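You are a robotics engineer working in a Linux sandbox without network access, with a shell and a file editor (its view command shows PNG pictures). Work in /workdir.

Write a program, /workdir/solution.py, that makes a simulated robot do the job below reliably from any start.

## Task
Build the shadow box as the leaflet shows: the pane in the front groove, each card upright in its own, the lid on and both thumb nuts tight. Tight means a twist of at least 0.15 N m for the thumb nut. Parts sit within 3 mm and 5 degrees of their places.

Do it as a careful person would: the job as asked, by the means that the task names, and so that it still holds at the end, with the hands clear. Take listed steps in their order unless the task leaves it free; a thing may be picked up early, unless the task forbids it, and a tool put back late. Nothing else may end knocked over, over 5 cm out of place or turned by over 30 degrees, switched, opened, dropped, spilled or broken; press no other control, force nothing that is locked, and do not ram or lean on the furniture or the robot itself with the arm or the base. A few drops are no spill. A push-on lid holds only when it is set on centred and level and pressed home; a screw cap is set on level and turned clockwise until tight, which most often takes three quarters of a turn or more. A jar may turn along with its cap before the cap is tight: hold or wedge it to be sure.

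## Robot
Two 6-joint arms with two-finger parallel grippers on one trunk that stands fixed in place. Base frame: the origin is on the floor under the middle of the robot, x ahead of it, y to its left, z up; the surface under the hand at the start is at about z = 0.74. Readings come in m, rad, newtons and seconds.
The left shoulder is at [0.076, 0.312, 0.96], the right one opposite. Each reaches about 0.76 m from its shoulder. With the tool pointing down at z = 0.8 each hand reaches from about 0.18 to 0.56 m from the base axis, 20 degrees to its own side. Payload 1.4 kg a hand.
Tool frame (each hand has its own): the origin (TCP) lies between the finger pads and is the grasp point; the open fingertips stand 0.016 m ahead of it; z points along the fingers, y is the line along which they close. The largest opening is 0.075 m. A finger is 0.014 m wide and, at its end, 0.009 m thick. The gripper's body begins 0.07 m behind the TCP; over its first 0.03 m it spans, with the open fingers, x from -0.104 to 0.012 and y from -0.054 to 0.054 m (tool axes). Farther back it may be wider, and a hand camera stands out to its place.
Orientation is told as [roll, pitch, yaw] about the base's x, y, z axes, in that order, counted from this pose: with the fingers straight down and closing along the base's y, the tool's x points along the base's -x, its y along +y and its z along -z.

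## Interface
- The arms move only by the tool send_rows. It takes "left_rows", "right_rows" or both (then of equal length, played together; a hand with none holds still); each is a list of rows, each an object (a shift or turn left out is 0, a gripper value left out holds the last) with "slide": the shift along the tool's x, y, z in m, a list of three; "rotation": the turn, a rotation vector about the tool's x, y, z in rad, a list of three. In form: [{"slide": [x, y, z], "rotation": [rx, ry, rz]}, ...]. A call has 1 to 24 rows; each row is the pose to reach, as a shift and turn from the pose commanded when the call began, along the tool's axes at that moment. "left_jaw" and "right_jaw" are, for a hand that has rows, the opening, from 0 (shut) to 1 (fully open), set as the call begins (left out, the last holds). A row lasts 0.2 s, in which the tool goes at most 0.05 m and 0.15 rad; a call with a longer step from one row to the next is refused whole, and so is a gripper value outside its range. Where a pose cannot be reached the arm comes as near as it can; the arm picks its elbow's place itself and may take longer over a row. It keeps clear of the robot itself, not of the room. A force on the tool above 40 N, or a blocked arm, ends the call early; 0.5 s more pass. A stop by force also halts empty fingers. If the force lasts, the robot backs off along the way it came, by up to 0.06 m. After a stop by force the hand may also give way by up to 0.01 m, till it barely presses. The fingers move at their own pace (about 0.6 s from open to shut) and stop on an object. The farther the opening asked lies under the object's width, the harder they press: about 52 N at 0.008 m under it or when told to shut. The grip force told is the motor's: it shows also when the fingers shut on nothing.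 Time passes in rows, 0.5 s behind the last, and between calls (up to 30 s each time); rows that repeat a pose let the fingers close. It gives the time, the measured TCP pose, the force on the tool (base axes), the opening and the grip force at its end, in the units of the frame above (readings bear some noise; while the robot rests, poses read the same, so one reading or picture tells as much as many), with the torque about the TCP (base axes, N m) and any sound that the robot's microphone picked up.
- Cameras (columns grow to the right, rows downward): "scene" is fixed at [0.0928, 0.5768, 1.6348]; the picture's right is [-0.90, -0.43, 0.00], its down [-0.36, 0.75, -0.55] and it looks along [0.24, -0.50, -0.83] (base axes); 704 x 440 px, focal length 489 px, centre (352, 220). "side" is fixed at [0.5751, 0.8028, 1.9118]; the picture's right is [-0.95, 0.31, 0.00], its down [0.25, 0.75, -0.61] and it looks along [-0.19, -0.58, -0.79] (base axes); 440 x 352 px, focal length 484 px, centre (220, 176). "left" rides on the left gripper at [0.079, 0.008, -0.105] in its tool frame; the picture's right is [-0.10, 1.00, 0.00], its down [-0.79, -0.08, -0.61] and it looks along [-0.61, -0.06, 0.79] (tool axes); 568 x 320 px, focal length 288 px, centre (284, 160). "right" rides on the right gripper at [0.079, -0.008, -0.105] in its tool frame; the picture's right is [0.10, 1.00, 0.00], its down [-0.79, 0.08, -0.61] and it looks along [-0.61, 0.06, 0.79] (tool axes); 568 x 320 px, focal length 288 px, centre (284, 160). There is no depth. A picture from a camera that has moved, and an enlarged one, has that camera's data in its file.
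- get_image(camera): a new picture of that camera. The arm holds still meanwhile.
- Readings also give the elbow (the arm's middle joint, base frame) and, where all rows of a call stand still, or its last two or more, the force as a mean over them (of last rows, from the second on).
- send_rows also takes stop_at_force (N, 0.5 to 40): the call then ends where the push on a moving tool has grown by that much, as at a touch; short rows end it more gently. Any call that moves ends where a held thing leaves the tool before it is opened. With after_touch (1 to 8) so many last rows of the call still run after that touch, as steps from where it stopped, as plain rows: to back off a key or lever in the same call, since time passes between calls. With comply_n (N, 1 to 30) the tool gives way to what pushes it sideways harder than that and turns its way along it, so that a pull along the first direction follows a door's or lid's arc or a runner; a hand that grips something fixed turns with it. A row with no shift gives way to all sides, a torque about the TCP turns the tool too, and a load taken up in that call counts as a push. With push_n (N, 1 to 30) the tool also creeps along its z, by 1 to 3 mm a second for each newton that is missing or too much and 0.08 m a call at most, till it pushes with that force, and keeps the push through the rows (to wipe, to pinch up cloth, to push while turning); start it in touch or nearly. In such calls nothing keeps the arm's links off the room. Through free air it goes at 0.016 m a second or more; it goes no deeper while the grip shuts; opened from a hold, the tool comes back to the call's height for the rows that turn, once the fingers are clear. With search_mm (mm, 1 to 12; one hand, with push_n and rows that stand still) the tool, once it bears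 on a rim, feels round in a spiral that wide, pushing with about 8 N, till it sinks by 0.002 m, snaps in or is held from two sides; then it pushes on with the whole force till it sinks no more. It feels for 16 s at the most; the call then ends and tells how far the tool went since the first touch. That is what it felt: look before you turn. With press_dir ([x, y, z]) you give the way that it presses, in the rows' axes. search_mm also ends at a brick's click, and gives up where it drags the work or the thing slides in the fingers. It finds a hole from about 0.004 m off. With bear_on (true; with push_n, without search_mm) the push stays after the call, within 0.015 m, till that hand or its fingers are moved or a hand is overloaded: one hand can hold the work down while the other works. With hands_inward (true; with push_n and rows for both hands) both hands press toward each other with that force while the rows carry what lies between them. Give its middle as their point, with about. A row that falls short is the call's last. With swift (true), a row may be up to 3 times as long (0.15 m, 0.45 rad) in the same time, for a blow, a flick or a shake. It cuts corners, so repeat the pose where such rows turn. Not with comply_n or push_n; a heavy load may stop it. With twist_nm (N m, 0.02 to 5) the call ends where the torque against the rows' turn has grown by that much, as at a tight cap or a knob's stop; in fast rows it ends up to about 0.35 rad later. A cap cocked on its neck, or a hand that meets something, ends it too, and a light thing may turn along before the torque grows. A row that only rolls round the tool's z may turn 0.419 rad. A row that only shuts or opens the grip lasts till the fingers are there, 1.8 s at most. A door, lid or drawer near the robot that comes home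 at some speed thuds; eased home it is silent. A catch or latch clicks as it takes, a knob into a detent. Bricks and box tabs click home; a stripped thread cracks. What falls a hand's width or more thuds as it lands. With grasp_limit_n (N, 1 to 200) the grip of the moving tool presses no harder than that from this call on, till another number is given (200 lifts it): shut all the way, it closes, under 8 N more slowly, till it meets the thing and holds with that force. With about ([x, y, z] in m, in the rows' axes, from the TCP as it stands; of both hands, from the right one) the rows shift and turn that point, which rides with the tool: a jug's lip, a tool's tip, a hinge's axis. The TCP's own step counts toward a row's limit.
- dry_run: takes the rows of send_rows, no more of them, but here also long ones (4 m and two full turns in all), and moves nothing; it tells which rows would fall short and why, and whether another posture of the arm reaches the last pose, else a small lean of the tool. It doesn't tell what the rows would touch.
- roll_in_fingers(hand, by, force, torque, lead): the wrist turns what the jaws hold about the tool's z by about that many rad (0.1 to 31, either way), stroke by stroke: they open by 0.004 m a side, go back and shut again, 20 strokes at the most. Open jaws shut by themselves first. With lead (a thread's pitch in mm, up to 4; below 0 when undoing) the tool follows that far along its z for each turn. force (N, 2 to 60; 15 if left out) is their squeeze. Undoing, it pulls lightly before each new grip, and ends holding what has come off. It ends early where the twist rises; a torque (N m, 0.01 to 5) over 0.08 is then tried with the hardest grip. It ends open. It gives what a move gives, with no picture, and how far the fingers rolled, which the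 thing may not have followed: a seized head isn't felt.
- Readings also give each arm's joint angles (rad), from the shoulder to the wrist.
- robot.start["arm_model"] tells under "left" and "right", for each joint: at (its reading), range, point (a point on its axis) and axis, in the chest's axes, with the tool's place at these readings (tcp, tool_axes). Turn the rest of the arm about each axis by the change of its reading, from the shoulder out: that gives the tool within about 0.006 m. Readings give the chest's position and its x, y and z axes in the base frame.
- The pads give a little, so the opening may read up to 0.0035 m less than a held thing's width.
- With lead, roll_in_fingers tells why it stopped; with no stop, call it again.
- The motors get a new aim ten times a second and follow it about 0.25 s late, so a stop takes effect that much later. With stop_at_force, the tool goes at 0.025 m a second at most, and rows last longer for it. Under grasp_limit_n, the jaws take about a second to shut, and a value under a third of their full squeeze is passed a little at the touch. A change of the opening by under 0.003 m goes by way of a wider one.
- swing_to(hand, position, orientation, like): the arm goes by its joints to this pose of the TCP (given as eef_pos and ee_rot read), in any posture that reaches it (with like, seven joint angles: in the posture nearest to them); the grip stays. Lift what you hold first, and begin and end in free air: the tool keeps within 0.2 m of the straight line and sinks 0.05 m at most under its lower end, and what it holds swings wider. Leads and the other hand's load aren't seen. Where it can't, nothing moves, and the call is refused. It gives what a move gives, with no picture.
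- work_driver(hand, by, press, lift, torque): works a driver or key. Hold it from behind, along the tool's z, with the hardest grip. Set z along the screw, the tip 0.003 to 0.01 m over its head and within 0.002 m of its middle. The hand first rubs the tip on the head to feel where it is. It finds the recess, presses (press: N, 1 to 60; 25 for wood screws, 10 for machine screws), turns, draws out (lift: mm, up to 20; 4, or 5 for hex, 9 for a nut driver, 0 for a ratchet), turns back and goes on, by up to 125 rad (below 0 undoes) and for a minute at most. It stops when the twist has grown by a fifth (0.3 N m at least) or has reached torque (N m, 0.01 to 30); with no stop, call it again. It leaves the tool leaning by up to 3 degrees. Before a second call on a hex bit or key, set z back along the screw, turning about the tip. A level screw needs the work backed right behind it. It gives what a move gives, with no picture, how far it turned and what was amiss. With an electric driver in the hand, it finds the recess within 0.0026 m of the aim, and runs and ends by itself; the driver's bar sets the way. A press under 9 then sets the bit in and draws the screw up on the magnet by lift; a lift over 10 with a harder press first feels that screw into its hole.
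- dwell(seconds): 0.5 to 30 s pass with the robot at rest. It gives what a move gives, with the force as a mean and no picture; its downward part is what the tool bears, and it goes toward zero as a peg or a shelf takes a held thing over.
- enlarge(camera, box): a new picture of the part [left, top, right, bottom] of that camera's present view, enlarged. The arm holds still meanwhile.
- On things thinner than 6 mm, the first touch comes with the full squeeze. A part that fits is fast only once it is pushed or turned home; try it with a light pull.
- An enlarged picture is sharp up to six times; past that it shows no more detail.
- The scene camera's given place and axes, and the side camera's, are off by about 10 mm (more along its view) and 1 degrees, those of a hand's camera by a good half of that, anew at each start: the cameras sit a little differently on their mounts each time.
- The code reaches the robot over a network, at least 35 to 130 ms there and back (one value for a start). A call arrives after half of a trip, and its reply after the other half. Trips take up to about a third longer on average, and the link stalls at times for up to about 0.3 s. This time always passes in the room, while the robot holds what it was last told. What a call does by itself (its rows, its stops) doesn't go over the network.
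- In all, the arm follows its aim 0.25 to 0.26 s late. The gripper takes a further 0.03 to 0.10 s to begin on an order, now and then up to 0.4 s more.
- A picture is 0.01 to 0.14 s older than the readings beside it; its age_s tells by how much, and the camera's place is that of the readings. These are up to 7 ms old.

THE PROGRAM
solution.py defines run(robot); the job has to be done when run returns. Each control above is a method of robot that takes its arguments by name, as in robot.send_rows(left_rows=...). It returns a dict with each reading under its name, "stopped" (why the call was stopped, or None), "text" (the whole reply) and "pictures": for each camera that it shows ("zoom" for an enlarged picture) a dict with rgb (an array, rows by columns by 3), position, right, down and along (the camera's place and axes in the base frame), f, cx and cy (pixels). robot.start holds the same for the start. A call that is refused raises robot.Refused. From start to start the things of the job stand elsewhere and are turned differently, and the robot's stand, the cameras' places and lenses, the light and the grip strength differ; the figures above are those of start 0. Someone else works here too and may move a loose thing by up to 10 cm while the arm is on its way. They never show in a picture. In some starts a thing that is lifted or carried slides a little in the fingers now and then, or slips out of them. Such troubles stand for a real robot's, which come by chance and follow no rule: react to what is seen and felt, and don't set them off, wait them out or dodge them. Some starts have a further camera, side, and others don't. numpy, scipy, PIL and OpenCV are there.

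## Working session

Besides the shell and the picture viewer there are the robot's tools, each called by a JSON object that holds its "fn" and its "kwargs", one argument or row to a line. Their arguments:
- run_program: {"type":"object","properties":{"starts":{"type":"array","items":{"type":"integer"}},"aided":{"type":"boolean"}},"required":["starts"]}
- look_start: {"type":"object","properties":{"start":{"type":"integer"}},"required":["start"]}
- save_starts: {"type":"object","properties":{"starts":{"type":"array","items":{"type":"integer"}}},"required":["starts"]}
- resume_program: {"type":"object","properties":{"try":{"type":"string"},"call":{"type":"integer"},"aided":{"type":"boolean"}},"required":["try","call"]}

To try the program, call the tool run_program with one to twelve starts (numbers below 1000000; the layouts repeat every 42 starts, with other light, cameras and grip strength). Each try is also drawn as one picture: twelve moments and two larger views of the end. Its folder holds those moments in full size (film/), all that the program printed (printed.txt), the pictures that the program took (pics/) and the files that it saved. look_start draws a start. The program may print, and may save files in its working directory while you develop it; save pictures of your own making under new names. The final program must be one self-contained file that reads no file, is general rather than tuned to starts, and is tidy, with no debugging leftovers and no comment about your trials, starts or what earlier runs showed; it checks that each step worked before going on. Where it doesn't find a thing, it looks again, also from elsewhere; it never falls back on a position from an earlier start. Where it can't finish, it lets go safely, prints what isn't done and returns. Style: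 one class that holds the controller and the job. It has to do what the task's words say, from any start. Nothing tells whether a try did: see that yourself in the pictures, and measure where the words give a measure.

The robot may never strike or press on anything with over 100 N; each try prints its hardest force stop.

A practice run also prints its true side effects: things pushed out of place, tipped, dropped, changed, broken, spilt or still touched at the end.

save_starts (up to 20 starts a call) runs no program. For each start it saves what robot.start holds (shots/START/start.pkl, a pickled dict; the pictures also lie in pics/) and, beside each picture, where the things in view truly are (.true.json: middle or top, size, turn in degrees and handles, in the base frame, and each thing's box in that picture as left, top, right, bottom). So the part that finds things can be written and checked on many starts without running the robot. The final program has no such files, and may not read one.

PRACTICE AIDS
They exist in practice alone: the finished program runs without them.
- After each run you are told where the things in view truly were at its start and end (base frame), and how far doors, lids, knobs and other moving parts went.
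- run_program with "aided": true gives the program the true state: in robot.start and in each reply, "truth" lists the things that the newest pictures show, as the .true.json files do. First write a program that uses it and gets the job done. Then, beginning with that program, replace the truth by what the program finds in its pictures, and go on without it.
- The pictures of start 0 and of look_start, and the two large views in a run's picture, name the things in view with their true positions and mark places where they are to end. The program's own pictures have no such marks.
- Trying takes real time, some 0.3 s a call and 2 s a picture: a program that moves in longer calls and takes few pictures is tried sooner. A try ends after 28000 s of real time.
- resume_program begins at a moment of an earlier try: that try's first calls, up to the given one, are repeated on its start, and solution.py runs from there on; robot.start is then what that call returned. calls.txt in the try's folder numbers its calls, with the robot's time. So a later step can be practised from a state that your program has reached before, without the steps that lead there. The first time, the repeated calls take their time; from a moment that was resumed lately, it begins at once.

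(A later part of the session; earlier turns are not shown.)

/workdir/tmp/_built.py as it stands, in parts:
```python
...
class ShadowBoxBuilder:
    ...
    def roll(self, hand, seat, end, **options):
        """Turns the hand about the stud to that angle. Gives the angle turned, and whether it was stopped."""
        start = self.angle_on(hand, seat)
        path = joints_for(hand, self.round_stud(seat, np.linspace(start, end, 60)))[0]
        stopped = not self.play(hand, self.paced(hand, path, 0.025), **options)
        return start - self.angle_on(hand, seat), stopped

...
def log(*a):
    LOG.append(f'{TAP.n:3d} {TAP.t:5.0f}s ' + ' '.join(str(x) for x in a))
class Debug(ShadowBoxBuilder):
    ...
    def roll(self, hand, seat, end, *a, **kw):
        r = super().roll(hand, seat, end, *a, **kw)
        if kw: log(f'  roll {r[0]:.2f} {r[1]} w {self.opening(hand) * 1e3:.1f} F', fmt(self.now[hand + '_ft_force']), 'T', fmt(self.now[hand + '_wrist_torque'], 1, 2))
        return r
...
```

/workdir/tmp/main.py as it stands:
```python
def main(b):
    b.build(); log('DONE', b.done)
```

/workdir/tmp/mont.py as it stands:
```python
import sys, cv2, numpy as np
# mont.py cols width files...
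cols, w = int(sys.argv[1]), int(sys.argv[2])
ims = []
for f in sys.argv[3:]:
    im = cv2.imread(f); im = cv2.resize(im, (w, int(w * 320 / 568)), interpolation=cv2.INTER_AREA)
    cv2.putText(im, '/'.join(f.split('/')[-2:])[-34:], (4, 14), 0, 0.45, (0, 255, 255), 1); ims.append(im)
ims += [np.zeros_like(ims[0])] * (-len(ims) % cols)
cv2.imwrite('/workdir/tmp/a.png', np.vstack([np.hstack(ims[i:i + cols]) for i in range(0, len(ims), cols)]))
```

View /workdir/tmp/a.png

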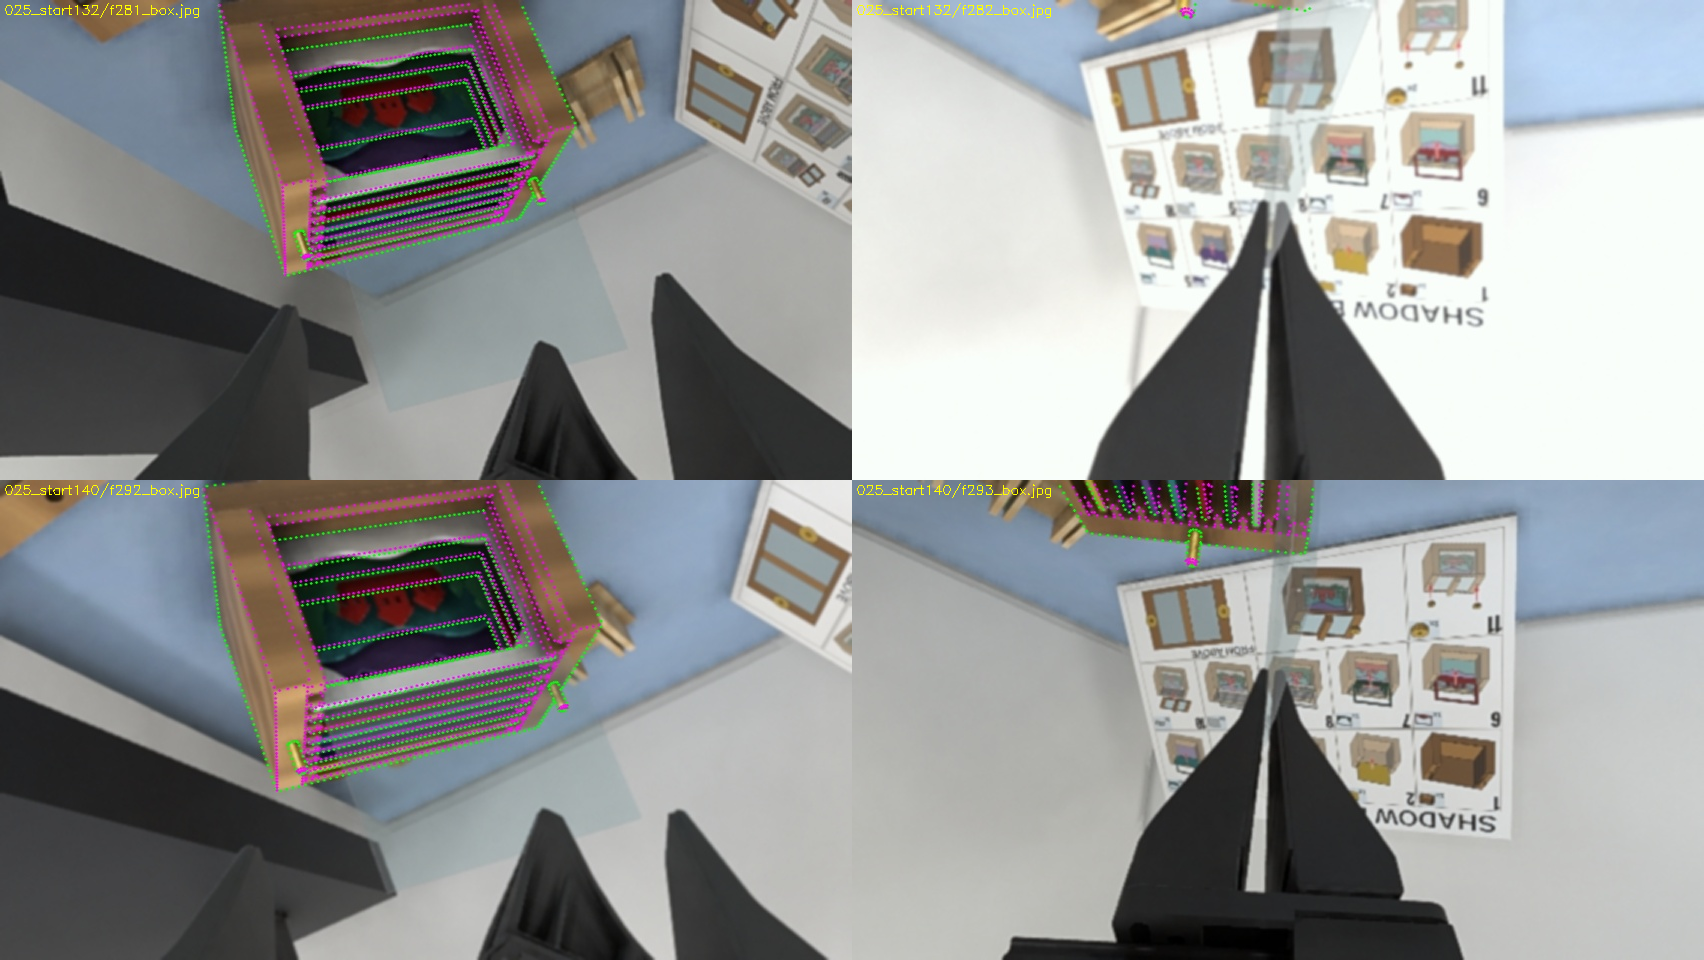

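```bash
cd /workdir && python tmp/mont.py 3 620 runs/025_start132/f{281,287,288}_right.jpg runs/025_start126/f34{6,7}_left.jpg runs/025_start126/f346_box.jpg runs/025_start138/f5{09,10}_right.jpg runs/025_start138/f509_box.jpg; sed -n '/before first nut/,$p' runs/025_start126/log.txt | grep "find \(left\|right\|box\)" | cut -c1-100 | head -14;  sed -n '/before second nut/,$p' runs/025_start138/log.txt | grep "find \(left\|right\|box\)" | cut -c1-100 | head -8
```

```text
340   613s   find box [339] share 0.74 n 358 [1.4 -1.6 -2.1][-0.2 -1.0 -0.1] 0.9s
340   613s   find box [340] share 0.66 n 162 [-0.2 -0.4 0.4][-0.1 -0.1 0.1] 0.7s
340   613s   find left [340, 339] share 0.21 n 28 [-3.7 -0.1 2.0][0.1 5.2 0.0] 0.2s
340   613s   find left [340, 339] share 0.38 n 54 [3.3 -0.1 -4.4][0.0 -0.4 0.0] 1.2s
347   622s   find box [346] share 0.71 n 346 [1.1 -1.2 -2.6][-0.0 -0.9 -0.2] 1.1s
347   622s   find box [347] share 0.68 n 102 [-0.7 0.4 -0.8][0.1 0.1 -0.2] 0.7s
347   622s   find left [347, 346] share 0.24 n 34 [0.1 0.0 -0.1][0.0 0.3 0.0] 0.2s
347   622s   find left [347, 346] share 0.23 n 31 [-6.3 -0.1 3.4][-0.0 21.3 -0.0] 1.1s
349   628s   find box [349] share 0.67 n 322 [2.4 -2.1 -1.8][-0.2 -1.0 -0.0] 1.0s
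354   634s   find box [353] share 0.61 n 386 [-1.4 0.7 0.3][0.4 -0.1 -0.1] 0.8s
354   634s   find box [354] share 0.68 n 123 [-2.8 3.3 2.0][0.1 0.8 -0.1] 0.6s
354   634s   find left [354, 353] share 0.37 n 51 [0.1 -0.1 -0.1][0.1 0.3 -0.0] 0.2s
354   634s   find left [354, 353] share 0.22 n 29 [-6.2 -0.1 6.4][0.1 6.2 -0.0] 0.8s
361   642s   find box [360] share 0.60 n 382 [1.4 -2.7 -1.9][0.4 -0.8 -0.0] 1.0s
510   960s   find box [509] share 0.65 n 467 [1.3 0.0 -2.0][-0.5 -1.1 0.2] 1.1s
510   960s   find box [510] share 0.55 n 83 [0.1 0.3 0.2][-0.4 -0.3 0.2] 0.8s
510   960s   find right [510, 509] share 0.20 n 21 [0.7 -0.1 -1.4][0.0 0.5 -0.0] 0.2s
510   960s   find right [510, 509] share 0.20 n 29 [-4.2 -0.1 7.2][0.1 -17.2 -0.0] 1.3s
512   965s   find box [512] share 0.60 n 430 [1.2 -1.2 -2.9][0.1 -0.8 0.0] 1.2s
517   972s   find box [516] share 0.65 n 471 [-0.7 0.1 1.0][-0.2 0.0 -0.0] 1.1s
517   972s   find box [517] share 0.56 n 75 [-1.7 1.4 2.9][-0.1 0.7 0.1] 0.9s
517   972s   find right [517, 516] share 0.18 n 17 [-2.5 -0.1 -2.5][0.0 1.9 -0.0] 0.2s
```

View /workdir/tmp/a.png

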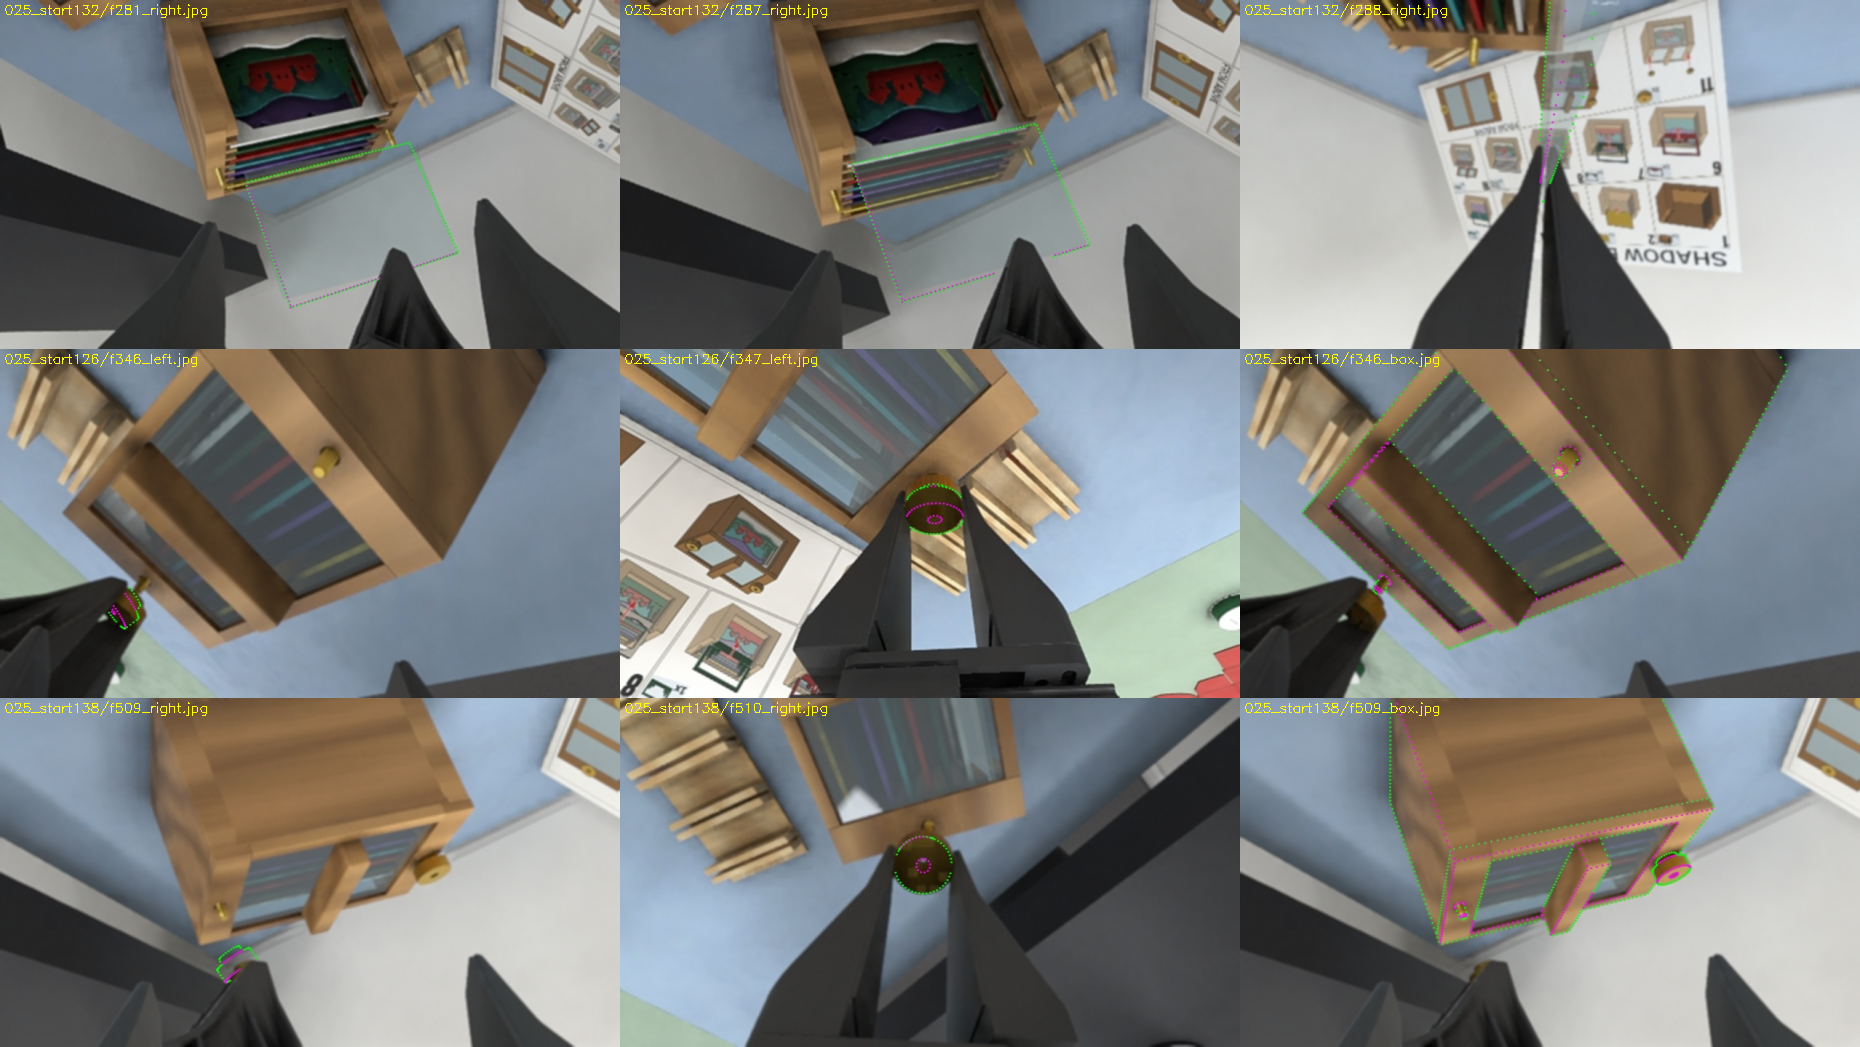

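```bash
cd /workdir && sed -n '/before pane/,$p' runs/025_start130/log.txt | grep -v "slide" | cut -c1-165 | head -34; sed -n '/before pane/,$p' runs/025_start130/log.txt | grep "ALIGN" | cut -c1-165 | awk 'NR%4==0' | head; python - <<'EOF'
import cv2, numpy as np
for f,(x,y) in (('025_start126/f347_box.jpg',(433,222)),('025_start138/f510_box.jpg',(416,228)),('025_start138/f517_box.jpg',(416,228))):
    im=cv2.imread('/workdir/runs/'+f)[:,:,::-1].astype(float)
    p=im[y-16:y+17:8,x-16:x+17:16].reshape(-1,3); l=np.log(p+12); r,b=l[:,0]-l[:,1],l[:,2]-l[:,1]
    print(f, 'hue', np.degrees(np.arctan2(b,r)).round(), 'sat', np.hypot(r,b).round(2), 'lev', p.mean(1).round())
EOF
```

```text
284   474s ==  before pane real 1384s cpu 180s
284   474s GRASP pane right [-11 0 98] tilt -42
285   480s     travel l [0.381 0.223 1.236] left [0.8 3.1 -0.4] room 0.54 free 100 w 74.6
286   484s     travel r [0.437 -0.286 0.897] left [0.2 1.5 -0.2] room 0.73 free 38 w 33.2
287   484s   find pane holder [287] share 0.83 n 29 [-0.9 -0.3 0.8][0.2 0.0 0.3] 0.1s
290   488s   grasped True w 2.0
292   496s     travel r [0.485 -0.030 0.990] left [-0.2 2.1 1.9] room 0.27 free 30 w 2.0
293   502s     travel l [0.299 -0.053 0.998] left [3.8 0.3 -0.6] room 0.23 free 46 w 74.6
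296   502s   find box [295] share 0.67 n 735 [-1.5 -0.1 -1.1][-0.3 -0.3 0.4] 1.0s
296   502s   find box [296] share 0.41 n 170 [-0.6 0.3 0.3][-0.4 -0.7 0.7] 0.7s
296   502s   find right [296, 295] share 0.66 n 204 [1.6 -0.4 -3.1][-0.2 -0.4 0.0] 0.2s
296   502s   ALIGN True [-3.6 -1.9 133.2][0.5 0.9 -1.1] mid believed [-2.8 -2.3 133.2] true [-1.8 -2.0 133.0] tilt 2
303   510s   find box [302] share 0.71 n 777 [-1.1 -1.6 -0.4][-0.3 0.6 0.1] 1.0s
303   510s   find box [303] share 0.43 n 317 [0.6 -1.0 0.6][-0.1 -0.0 0.3] 0.6s
303   510s   find right [303, 302] share 0.65 n 206 [1.9 -0.2 -1.5][0.1 0.6 -0.0] 0.2s
303   510s   ALIGN True [-3.8 2.0 102.8][0.6 0.7 -0.2] mid believed [-3.2 1.4 102.8] true [2.3 3.0 102.0] tilt 1
307   515s   find box [306] share 0.72 n 783 [-1.7 -0.4 -0.9][-0.0 0.6 -0.2] 1.0s
307   515s   find box [307] share 0.43 n 293 [-0.2 0.4 0.1][-0.1 -0.1 0.2] 0.7s
307   515s   find right [307, 306] share 0.69 n 220 [2.4 -0.1 -2.4][-0.2 0.1 -0.0] 0.2s
307   515s   ALIGN True [-3.3 -0.3 104.2][0.5 0.2 -0.0] mid believed [-3.1 -0.7 104.1] true [5.3 0.9 104.0] tilt 0
310   519s   find box [309] share 0.71 n 775 [-0.9 -0.1 -1.2][0.3 0.6 -0.4] 1.1s
310   519s   find box [310] share 0.44 n 290 [1.1 0.3 0.3][0.1 -0.1 0.0] 0.8s
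310   519s   find right [310, 309] share 0.68 n 218 [1.5 0.1 -0.9][0.1 0.3 -0.1] 0.2s
310   519s   ALIGN True [-3.2 0.1 104.4][0.2 0.1 0.1] mid believed [-3.1 -0.1 104.4] true [7.3 1.9 104.0] tilt 0
313   522s   find box [312] share 0.71 n 771 [-1.4 0.0 -2.4][0.4 0.6 -0.5] 1.0s
313   522s   find box [313] share 0.45 n 279 [0.4 0.3 -1.2][0.2 -0.1 0.0] 0.7s
313   522s   find right [313, 312] share 0.67 n 214 [2.0 0.1 -1.6][0.1 -0.1 -0.0] 0.2s
313   522s   ALIGN True [-3.2 0.7 105.4][0.3 -0.0 0.0] mid believed [-3.2 0.5 105.4] true [9.3 1.8 105.0] tilt 0
317   527s   find box [316] share 0.71 n 771 [-1.9 0.1 -1.2][0.4 0.6 -0.5] 1.1s
317   527s   find box [317] share 0.45 n 257 [-0.3 -0.5 -0.4][0.2 -0.1 -0.0] 0.7s
317   527s   find right [317, 316] share 0.62 n 196 [2.8 0.0 -2.5][-0.0 0.3 -0.1] 0.3s
317   527s   ALIGN True [-3.3 -0.2 106.0][-0.4 0.4 0.6] mid believed [-3.0 0.1 106.0] true [14.3 1.7 106.0] tilt 1
324   534s   find box [323] share 0.72 n 782 [-1.8 0.6 -0.7][0.4 0.7 -0.1] 0.9s
324   534s   find box [324] share 0.44 n 238 [0.2 -0.2 0.8][0.1 -0.1 0.2] 0.7s
310   519s   ALIGN True [-3.2 0.1 104.4][0.2 0.1 0.1] mid believed [-3.1 -0.1 104.4] true [7.3 1.9 104.0] tilt 0
334   547s   ALIGN True [3.0 -0.8 134.8][-0.5 -0.4 -0.5] mid believed [2.6 -0.4 134.8] true [22.3 -0.4 134.0] tilt 1
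350   570s   ALIGN True [0.2 -0.5 132.7][-0.2 0.9 0.1] mid believed [1.0 -0.3 132.7] true [28.3 0.5 132.0] tilt 1
373   598s   ALIGN True [-0.6 -0.6 131.3][0.0 0.5 -0.1] mid believed [-0.2 -0.6 131.2] true [36.3 0.4 130.0] tilt 1
397   625s   ALIGN True [2.7 3.1 103.7][0.3 -1.1 -0.3] mid believed [1.8 2.8 103.6] true [39.3 4.3 103.0] tilt 0
420   646s   ALIGN True [3.6 -0.6 105.5][-0.3 -1.5 -0.2] mid believed [2.3 -0.4 105.5] true [33.3 0.4 105.0] tilt 4
453   680s   ALIGN True [6.3 0.1 111.0][0.1 -0.0 1.0] mid believed [6.3 -0.0 111.0] true [37.3 1.3 108.0] tilt 7
025_start126/f347_box.jpg hue [-73. -73. -76. -78. -72. -77. -77. -68. -77. -76. -73. -76. -74. -76.
 -76.] sat [0.8  0.74 0.73 0.82 0.93 0.86 0.77 1.27 0.83 0.84 1.07 0.8  0.76 0.82
 0.82] lev [41. 44. 37. 39. 35. 35. 39. 26. 36. 32. 34. 34. 33. 45. 33.]
025_start138/f510_box.jpg hue [-76. -75. -73. -77. -79. -76. -77. -60. -77. -76. -67. -77. -72. -72.
 -76.] sat [0.73 0.87 0.8  0.8  0.06 0.8  0.85 0.44 0.82 0.78 0.89 0.78 0.69 0.87
 0.77] lev [37. 40. 37. 32. 75. 34. 30. 40. 31. 45. 29. 26. 43. 30. 24.]
025_start138/f517_box.jpg hue [-76. -75. -76. -76. -76. -76. -76. -61. -76. -81. -70. -73. -75. -73.
 -74.] sat [0.82 0.92 0.77 0.76 0.05 0.82 0.84 0.55 0.81 0.91 0.93 0.83 0.68 0.8
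 0.69] lev [33. 38. 35. 31. 70. 33. 28. 37. 29. 26. 28. 24. 40. 29. 23.]
```

```bash
cd /workdir && python tmp/mont.py 2 852 runs/025_start130/f{295,296,316,317}_right.jpg
```

```text
(no output)
```

View /workdir/tmp/a.png

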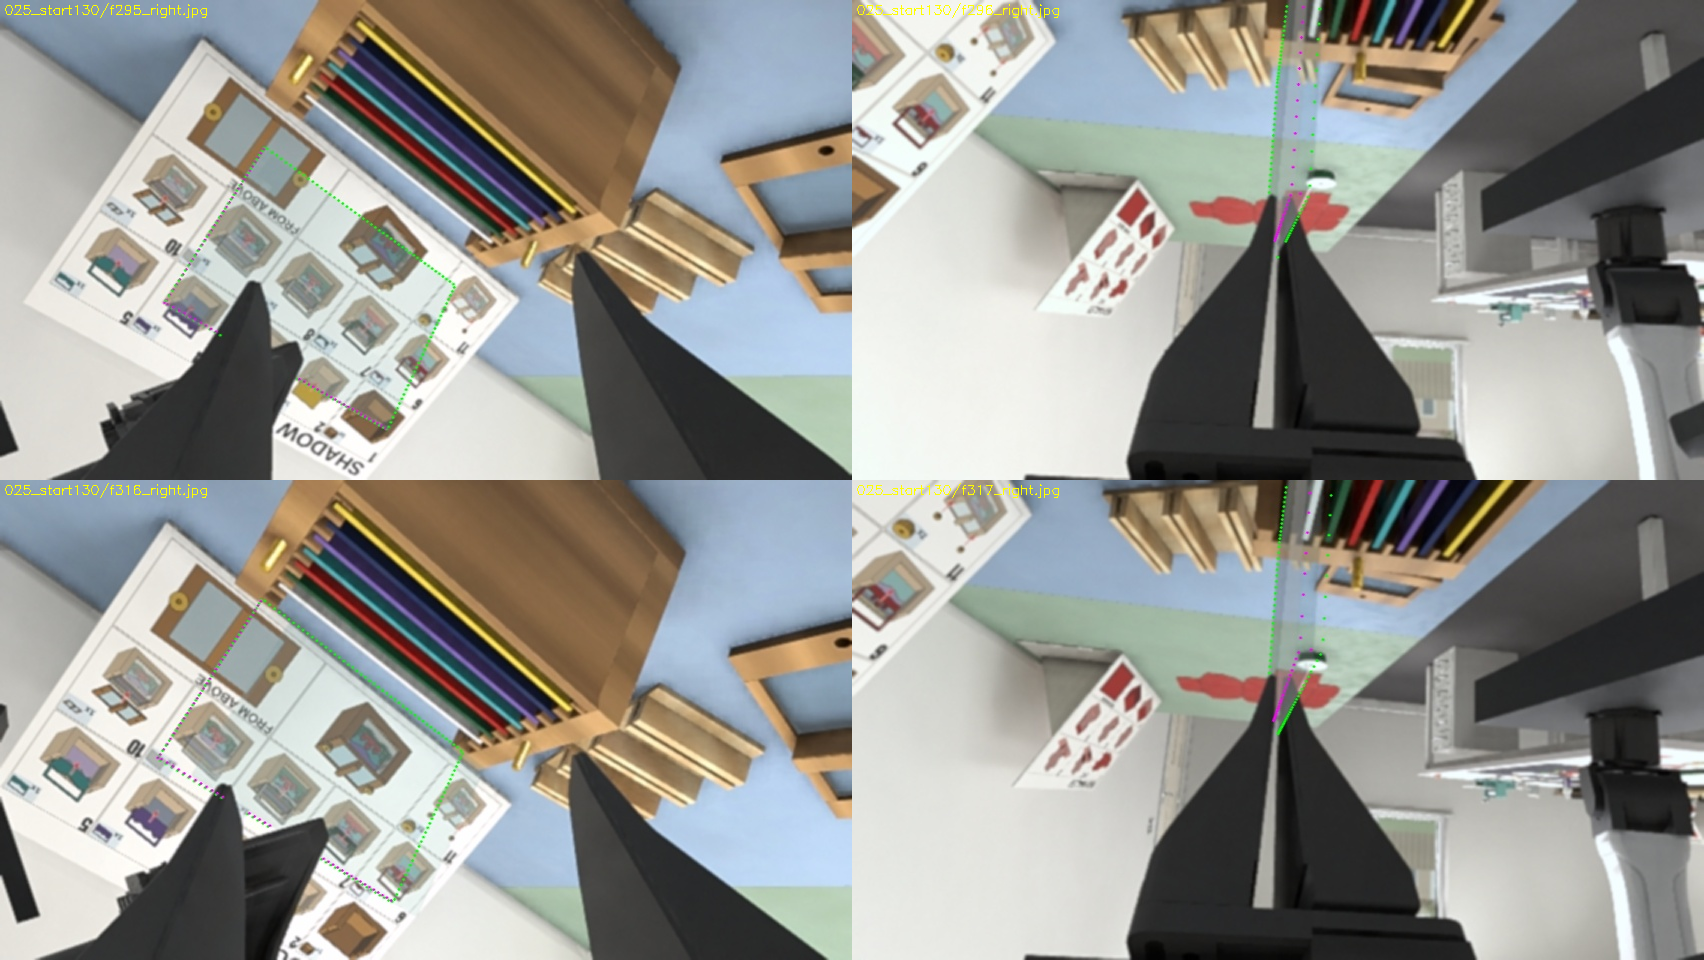

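```bash
cd /workdir && cat > tmp/k5.py <<'EOF'
import cv2, numpy as np, re, glob, os
np.set_printoptions(precision=2, suppress=True, linewidth=170)
for run in sorted(glob.glob('/workdir/runs/02[345]_*')):
    log = open(run + '/log.txt').read()
    if 'before pane' not in log or run.endswith('130'): continue
    m = re.findall(r'find (left|right) \[(\d+), (\d+)\]', log.split('before pane')[1])
    if not m: continue
    hand, a, b = m[0]; n = min(int(a), int(b))
    ov, im = cv2.imread(f'{run}/f{n:03d}_{hand}.jpg').astype(int), cv2.imread(f'{run}/f{n:03d}_box.jpg')[:, :, ::-1].astype(np.float32)
    d = np.argwhere((ov[..., 1] - ov[..., 0] > 90) & (ov[..., 1] - ov[..., 2] > 90))[:, ::-1]
    if len(d) < 50: continue
    hull = cv2.approxPolyDP(cv2.convexHull(d.astype(np.int32)), 4, True)[:, 0].astype(float); mid = hull.mean(0); I, O = [], []
    im = cv2.GaussianBlur(im, (0, 0), 1.2)
    for p, q in zip(hull, np.roll(hull, 1, 0)):
        L = np.linalg.norm(q - p)
        if L < 40: continue
        t = (q - p) / L; nrm = np.array([t[1], -t[0]]); nrm *= np.sign(nrm @ (p - mid))
        for s in np.arange(10, L - 10, 4):
            pts = (p + t * s + np.outer([-12, -8, 4, 8], nrm)).round().astype(int)
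            if (pts < 0).any() or (pts >= im.shape[1::-1]).any(): continue
            c = im[pts[:, 1], pts[:, 0]]
            if abs(c[0] - c[1]).max() < 4 and abs(c[2] - c[3]).max() < 4 and abs(c[1] - c[2]).max() > 3: I.append(c[1]); O.append(c[2])
    I, O = np.array(I), np.array(O)
    if len(I) < 15: continue
    out = []
    for lo, hi in ((0, 80), (80, 130), (130, 180), (180, 256)):
        k = (O.mean(1) >= lo) & (O.mean(1) < hi)
        if k.sum() > 4: out.append(f'{np.median(O[k], 0).astype(int)}>{np.median(I[k] - O[k], 0).round().astype(int)}')
    print(run[14:].replace('_start', ' '), *out)
EOF
python tmp/k5.py
```

```text
023 42 [47 48 48]>[18 18 16] [174 174 170]>[-16  -8  -5] [184 184 178]>[-17 -11  -8]
023 46 [150 163 165]>[-8 -3 -3] [234 236 234]>[-25 -14 -12]
023 47 [44 44 44]>[-4 -4 -4] [109 124 138]>[2 4 2] [169 170 169]>[-16  -8  -7]
023 48 [171 172 171]>[-17  -8  -6]
023 49 [209 210 205]>[-22 -12 -11]
023 51 [170 169 174]>[-5  6  5] [238 240 239]>[-21 -11  -9]
023 52 [163 164 161]>[-18  -9  -9]
023 54 [61 61 60]>[29 34 36] [174 176 173]>[-14  -5  -2] [188 189 186]>[-20 -11  -8]
023 55 [110 127 143]>[4 5 3] [147 149 152]>[-6  1  1] [186 186 185]>[-20 -10  -8]
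024 101 [39 39 41]>[38 40 40] [112 112 107]>[ 8 13 16] [170 172 170]>[-10  -3  -2] [189 188 183]>[-18  -8  -6]
024 84 [59 59 58]>[0 0 0] [127  96  68]>[-7 11 22] [234 231 223]>[-27 -16 -14]
024 86 [153 153 151]>[-14  -5  -4] [205 205 200]>[-24 -14 -11]
024 88 [160 172 172]>[-8 -2 -2] [249 247 239]>[-24 -13 -13]
024 90 [159 160 163]>[-6  0 -2] [192 193 193]>[-20 -11  -9]
024 94 [205 205 203]>[-21 -12 -11]
024 96 [53 53 52]>[10 10  9] [162 164 165]>[-8  1  1] [202 202 197]>[-18  -8  -6]
024 97 [46 47 49]>[30 33 34] [104 120 130]>[14 18 15] [131 149 173]>[  6  -2 -23] [195 196 195]>[-15  -6  -5]
024 98 [42 43 42]>[82 88 90] [109 120 131]>[-4 -2 -4] [163 164 163]>[-16  -8  -6]
025 126 [55 56 55]>[-4 -5 -5] [229 227 219]>[-28 -16 -15]
025 128 [120 129 131]>[-5 -1  0] [153 153 151]>[-17  -9  -8] [196 195 192]>[-24 -14 -12]
025 132 [107 113 112]>[ 2 10 11] [171 172 171]>[-16  -8  -6]
025 136 [58 51 39]>[73 61 48] [173 193 216]>[ -80 -121 -167]
025 138 [40 41 41]>[37 39 40] [162 163 158]>[-9 -3 -2] [189 190 185]>[-16  -8  -6]
025 139 [85 85 84]>[17 21 22] [124 138 155]>[11 13 11] [208 208 206]>[-18  -8  -6]
025 140 [173 175 174]>[-15  -6  -6] [185 184 182]>[-19  -9  -6]
025 141 [225 227 228]>[-27 -17 -17]
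025 143 [57 57 55]>[2 3 4] [132 149 165]>[0 4 1] [208 208 205]>[-18  -9  -6]
025 144 [171 173 170]>[-3  4  7] [219 221 216]>[-19  -9  -6]
025 145 [153 175 195]>[-10  -6  -9] [186 187 184]>[-16  -6  -5]
```

```bash
cd /workdir; ls; ls src tmp | head -100; wc -l src/*.py; cat mk.sh
```

```text
mk.sh
pics
runs
shots
solution.py
src
start0
tmp
src:
a_head.py
b_arm.py
c_shapes.py
d_parts.py
d_zgrips.py
e_vision.py
f_space.py
g_motion.py
h_sight.py
i_plan.py
j_job.py

tmp:
_built.py
a.png
b.png
ba.py
base.py
box0.png
box1.png
box2.png
box3.png
box4.png
box5.png
cal19.pkl
cal2.pkl
cal6.pkl
cal9.pkl
cald.pkl
cases_019_start0.pkl
cases_019_start1.pkl
cases_019_start11.pkl
cases_019_start16.pkl
cases_019_start3.pkl
cases_019_start8.pkl
d1.py
d2.py
debug.py
dev.py
dims.py
e1.py
e2.py
e3.py
e4.py
ed.py
f279_lid.jpg
f301_box.jpg
f320_box.jpg
f321_box.jpg
f344_box.jpg
f345_box.jpg
f348_box.jpg
f349_box.jpg
f352_box.jpg
f353_box.jpg
f356_box.jpg
f357_box.jpg
fing.pkl
fing.py
hol0.png
hol1.png
hol2.png
j1.py
j2.py
j3.py
k1.py
k1.txt
k2.py
k2.txt
k3.py
k4.py
k5.py
kall.sh
key.sh
kin.pkl
kin.py
kin0.py
ksim.py
l1.py
l1.txt
l2.txt
leaf.png
lid0.png
lid1.png
lid2.png
lid3.png
m0.png
m1.png
m_dry.py
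m_leaf.py
m_step.py
main.py
mont.py
nb.py
o1.py
o1.txt
o2.py
o2.txt
o3.py
  100 src/a_head.py
   45 src/b_arm.py
  101 src/c_shapes.py
  111 src/d_parts.py
   38 src/d_zgrips.py
  214 src/e_vision.py
   77 src/f_space.py
  218 src/g_motion.py
  252 src/h_sight.py
  118 src/i_plan.py
  399 src/j_job.py
 1673 total
#!/bin/bash
# mk.sh [main-file]: development build
cat src/*.py tmp/debug.py ${1:-tmp/main.py} > solution.py && python -c "import solution"
```

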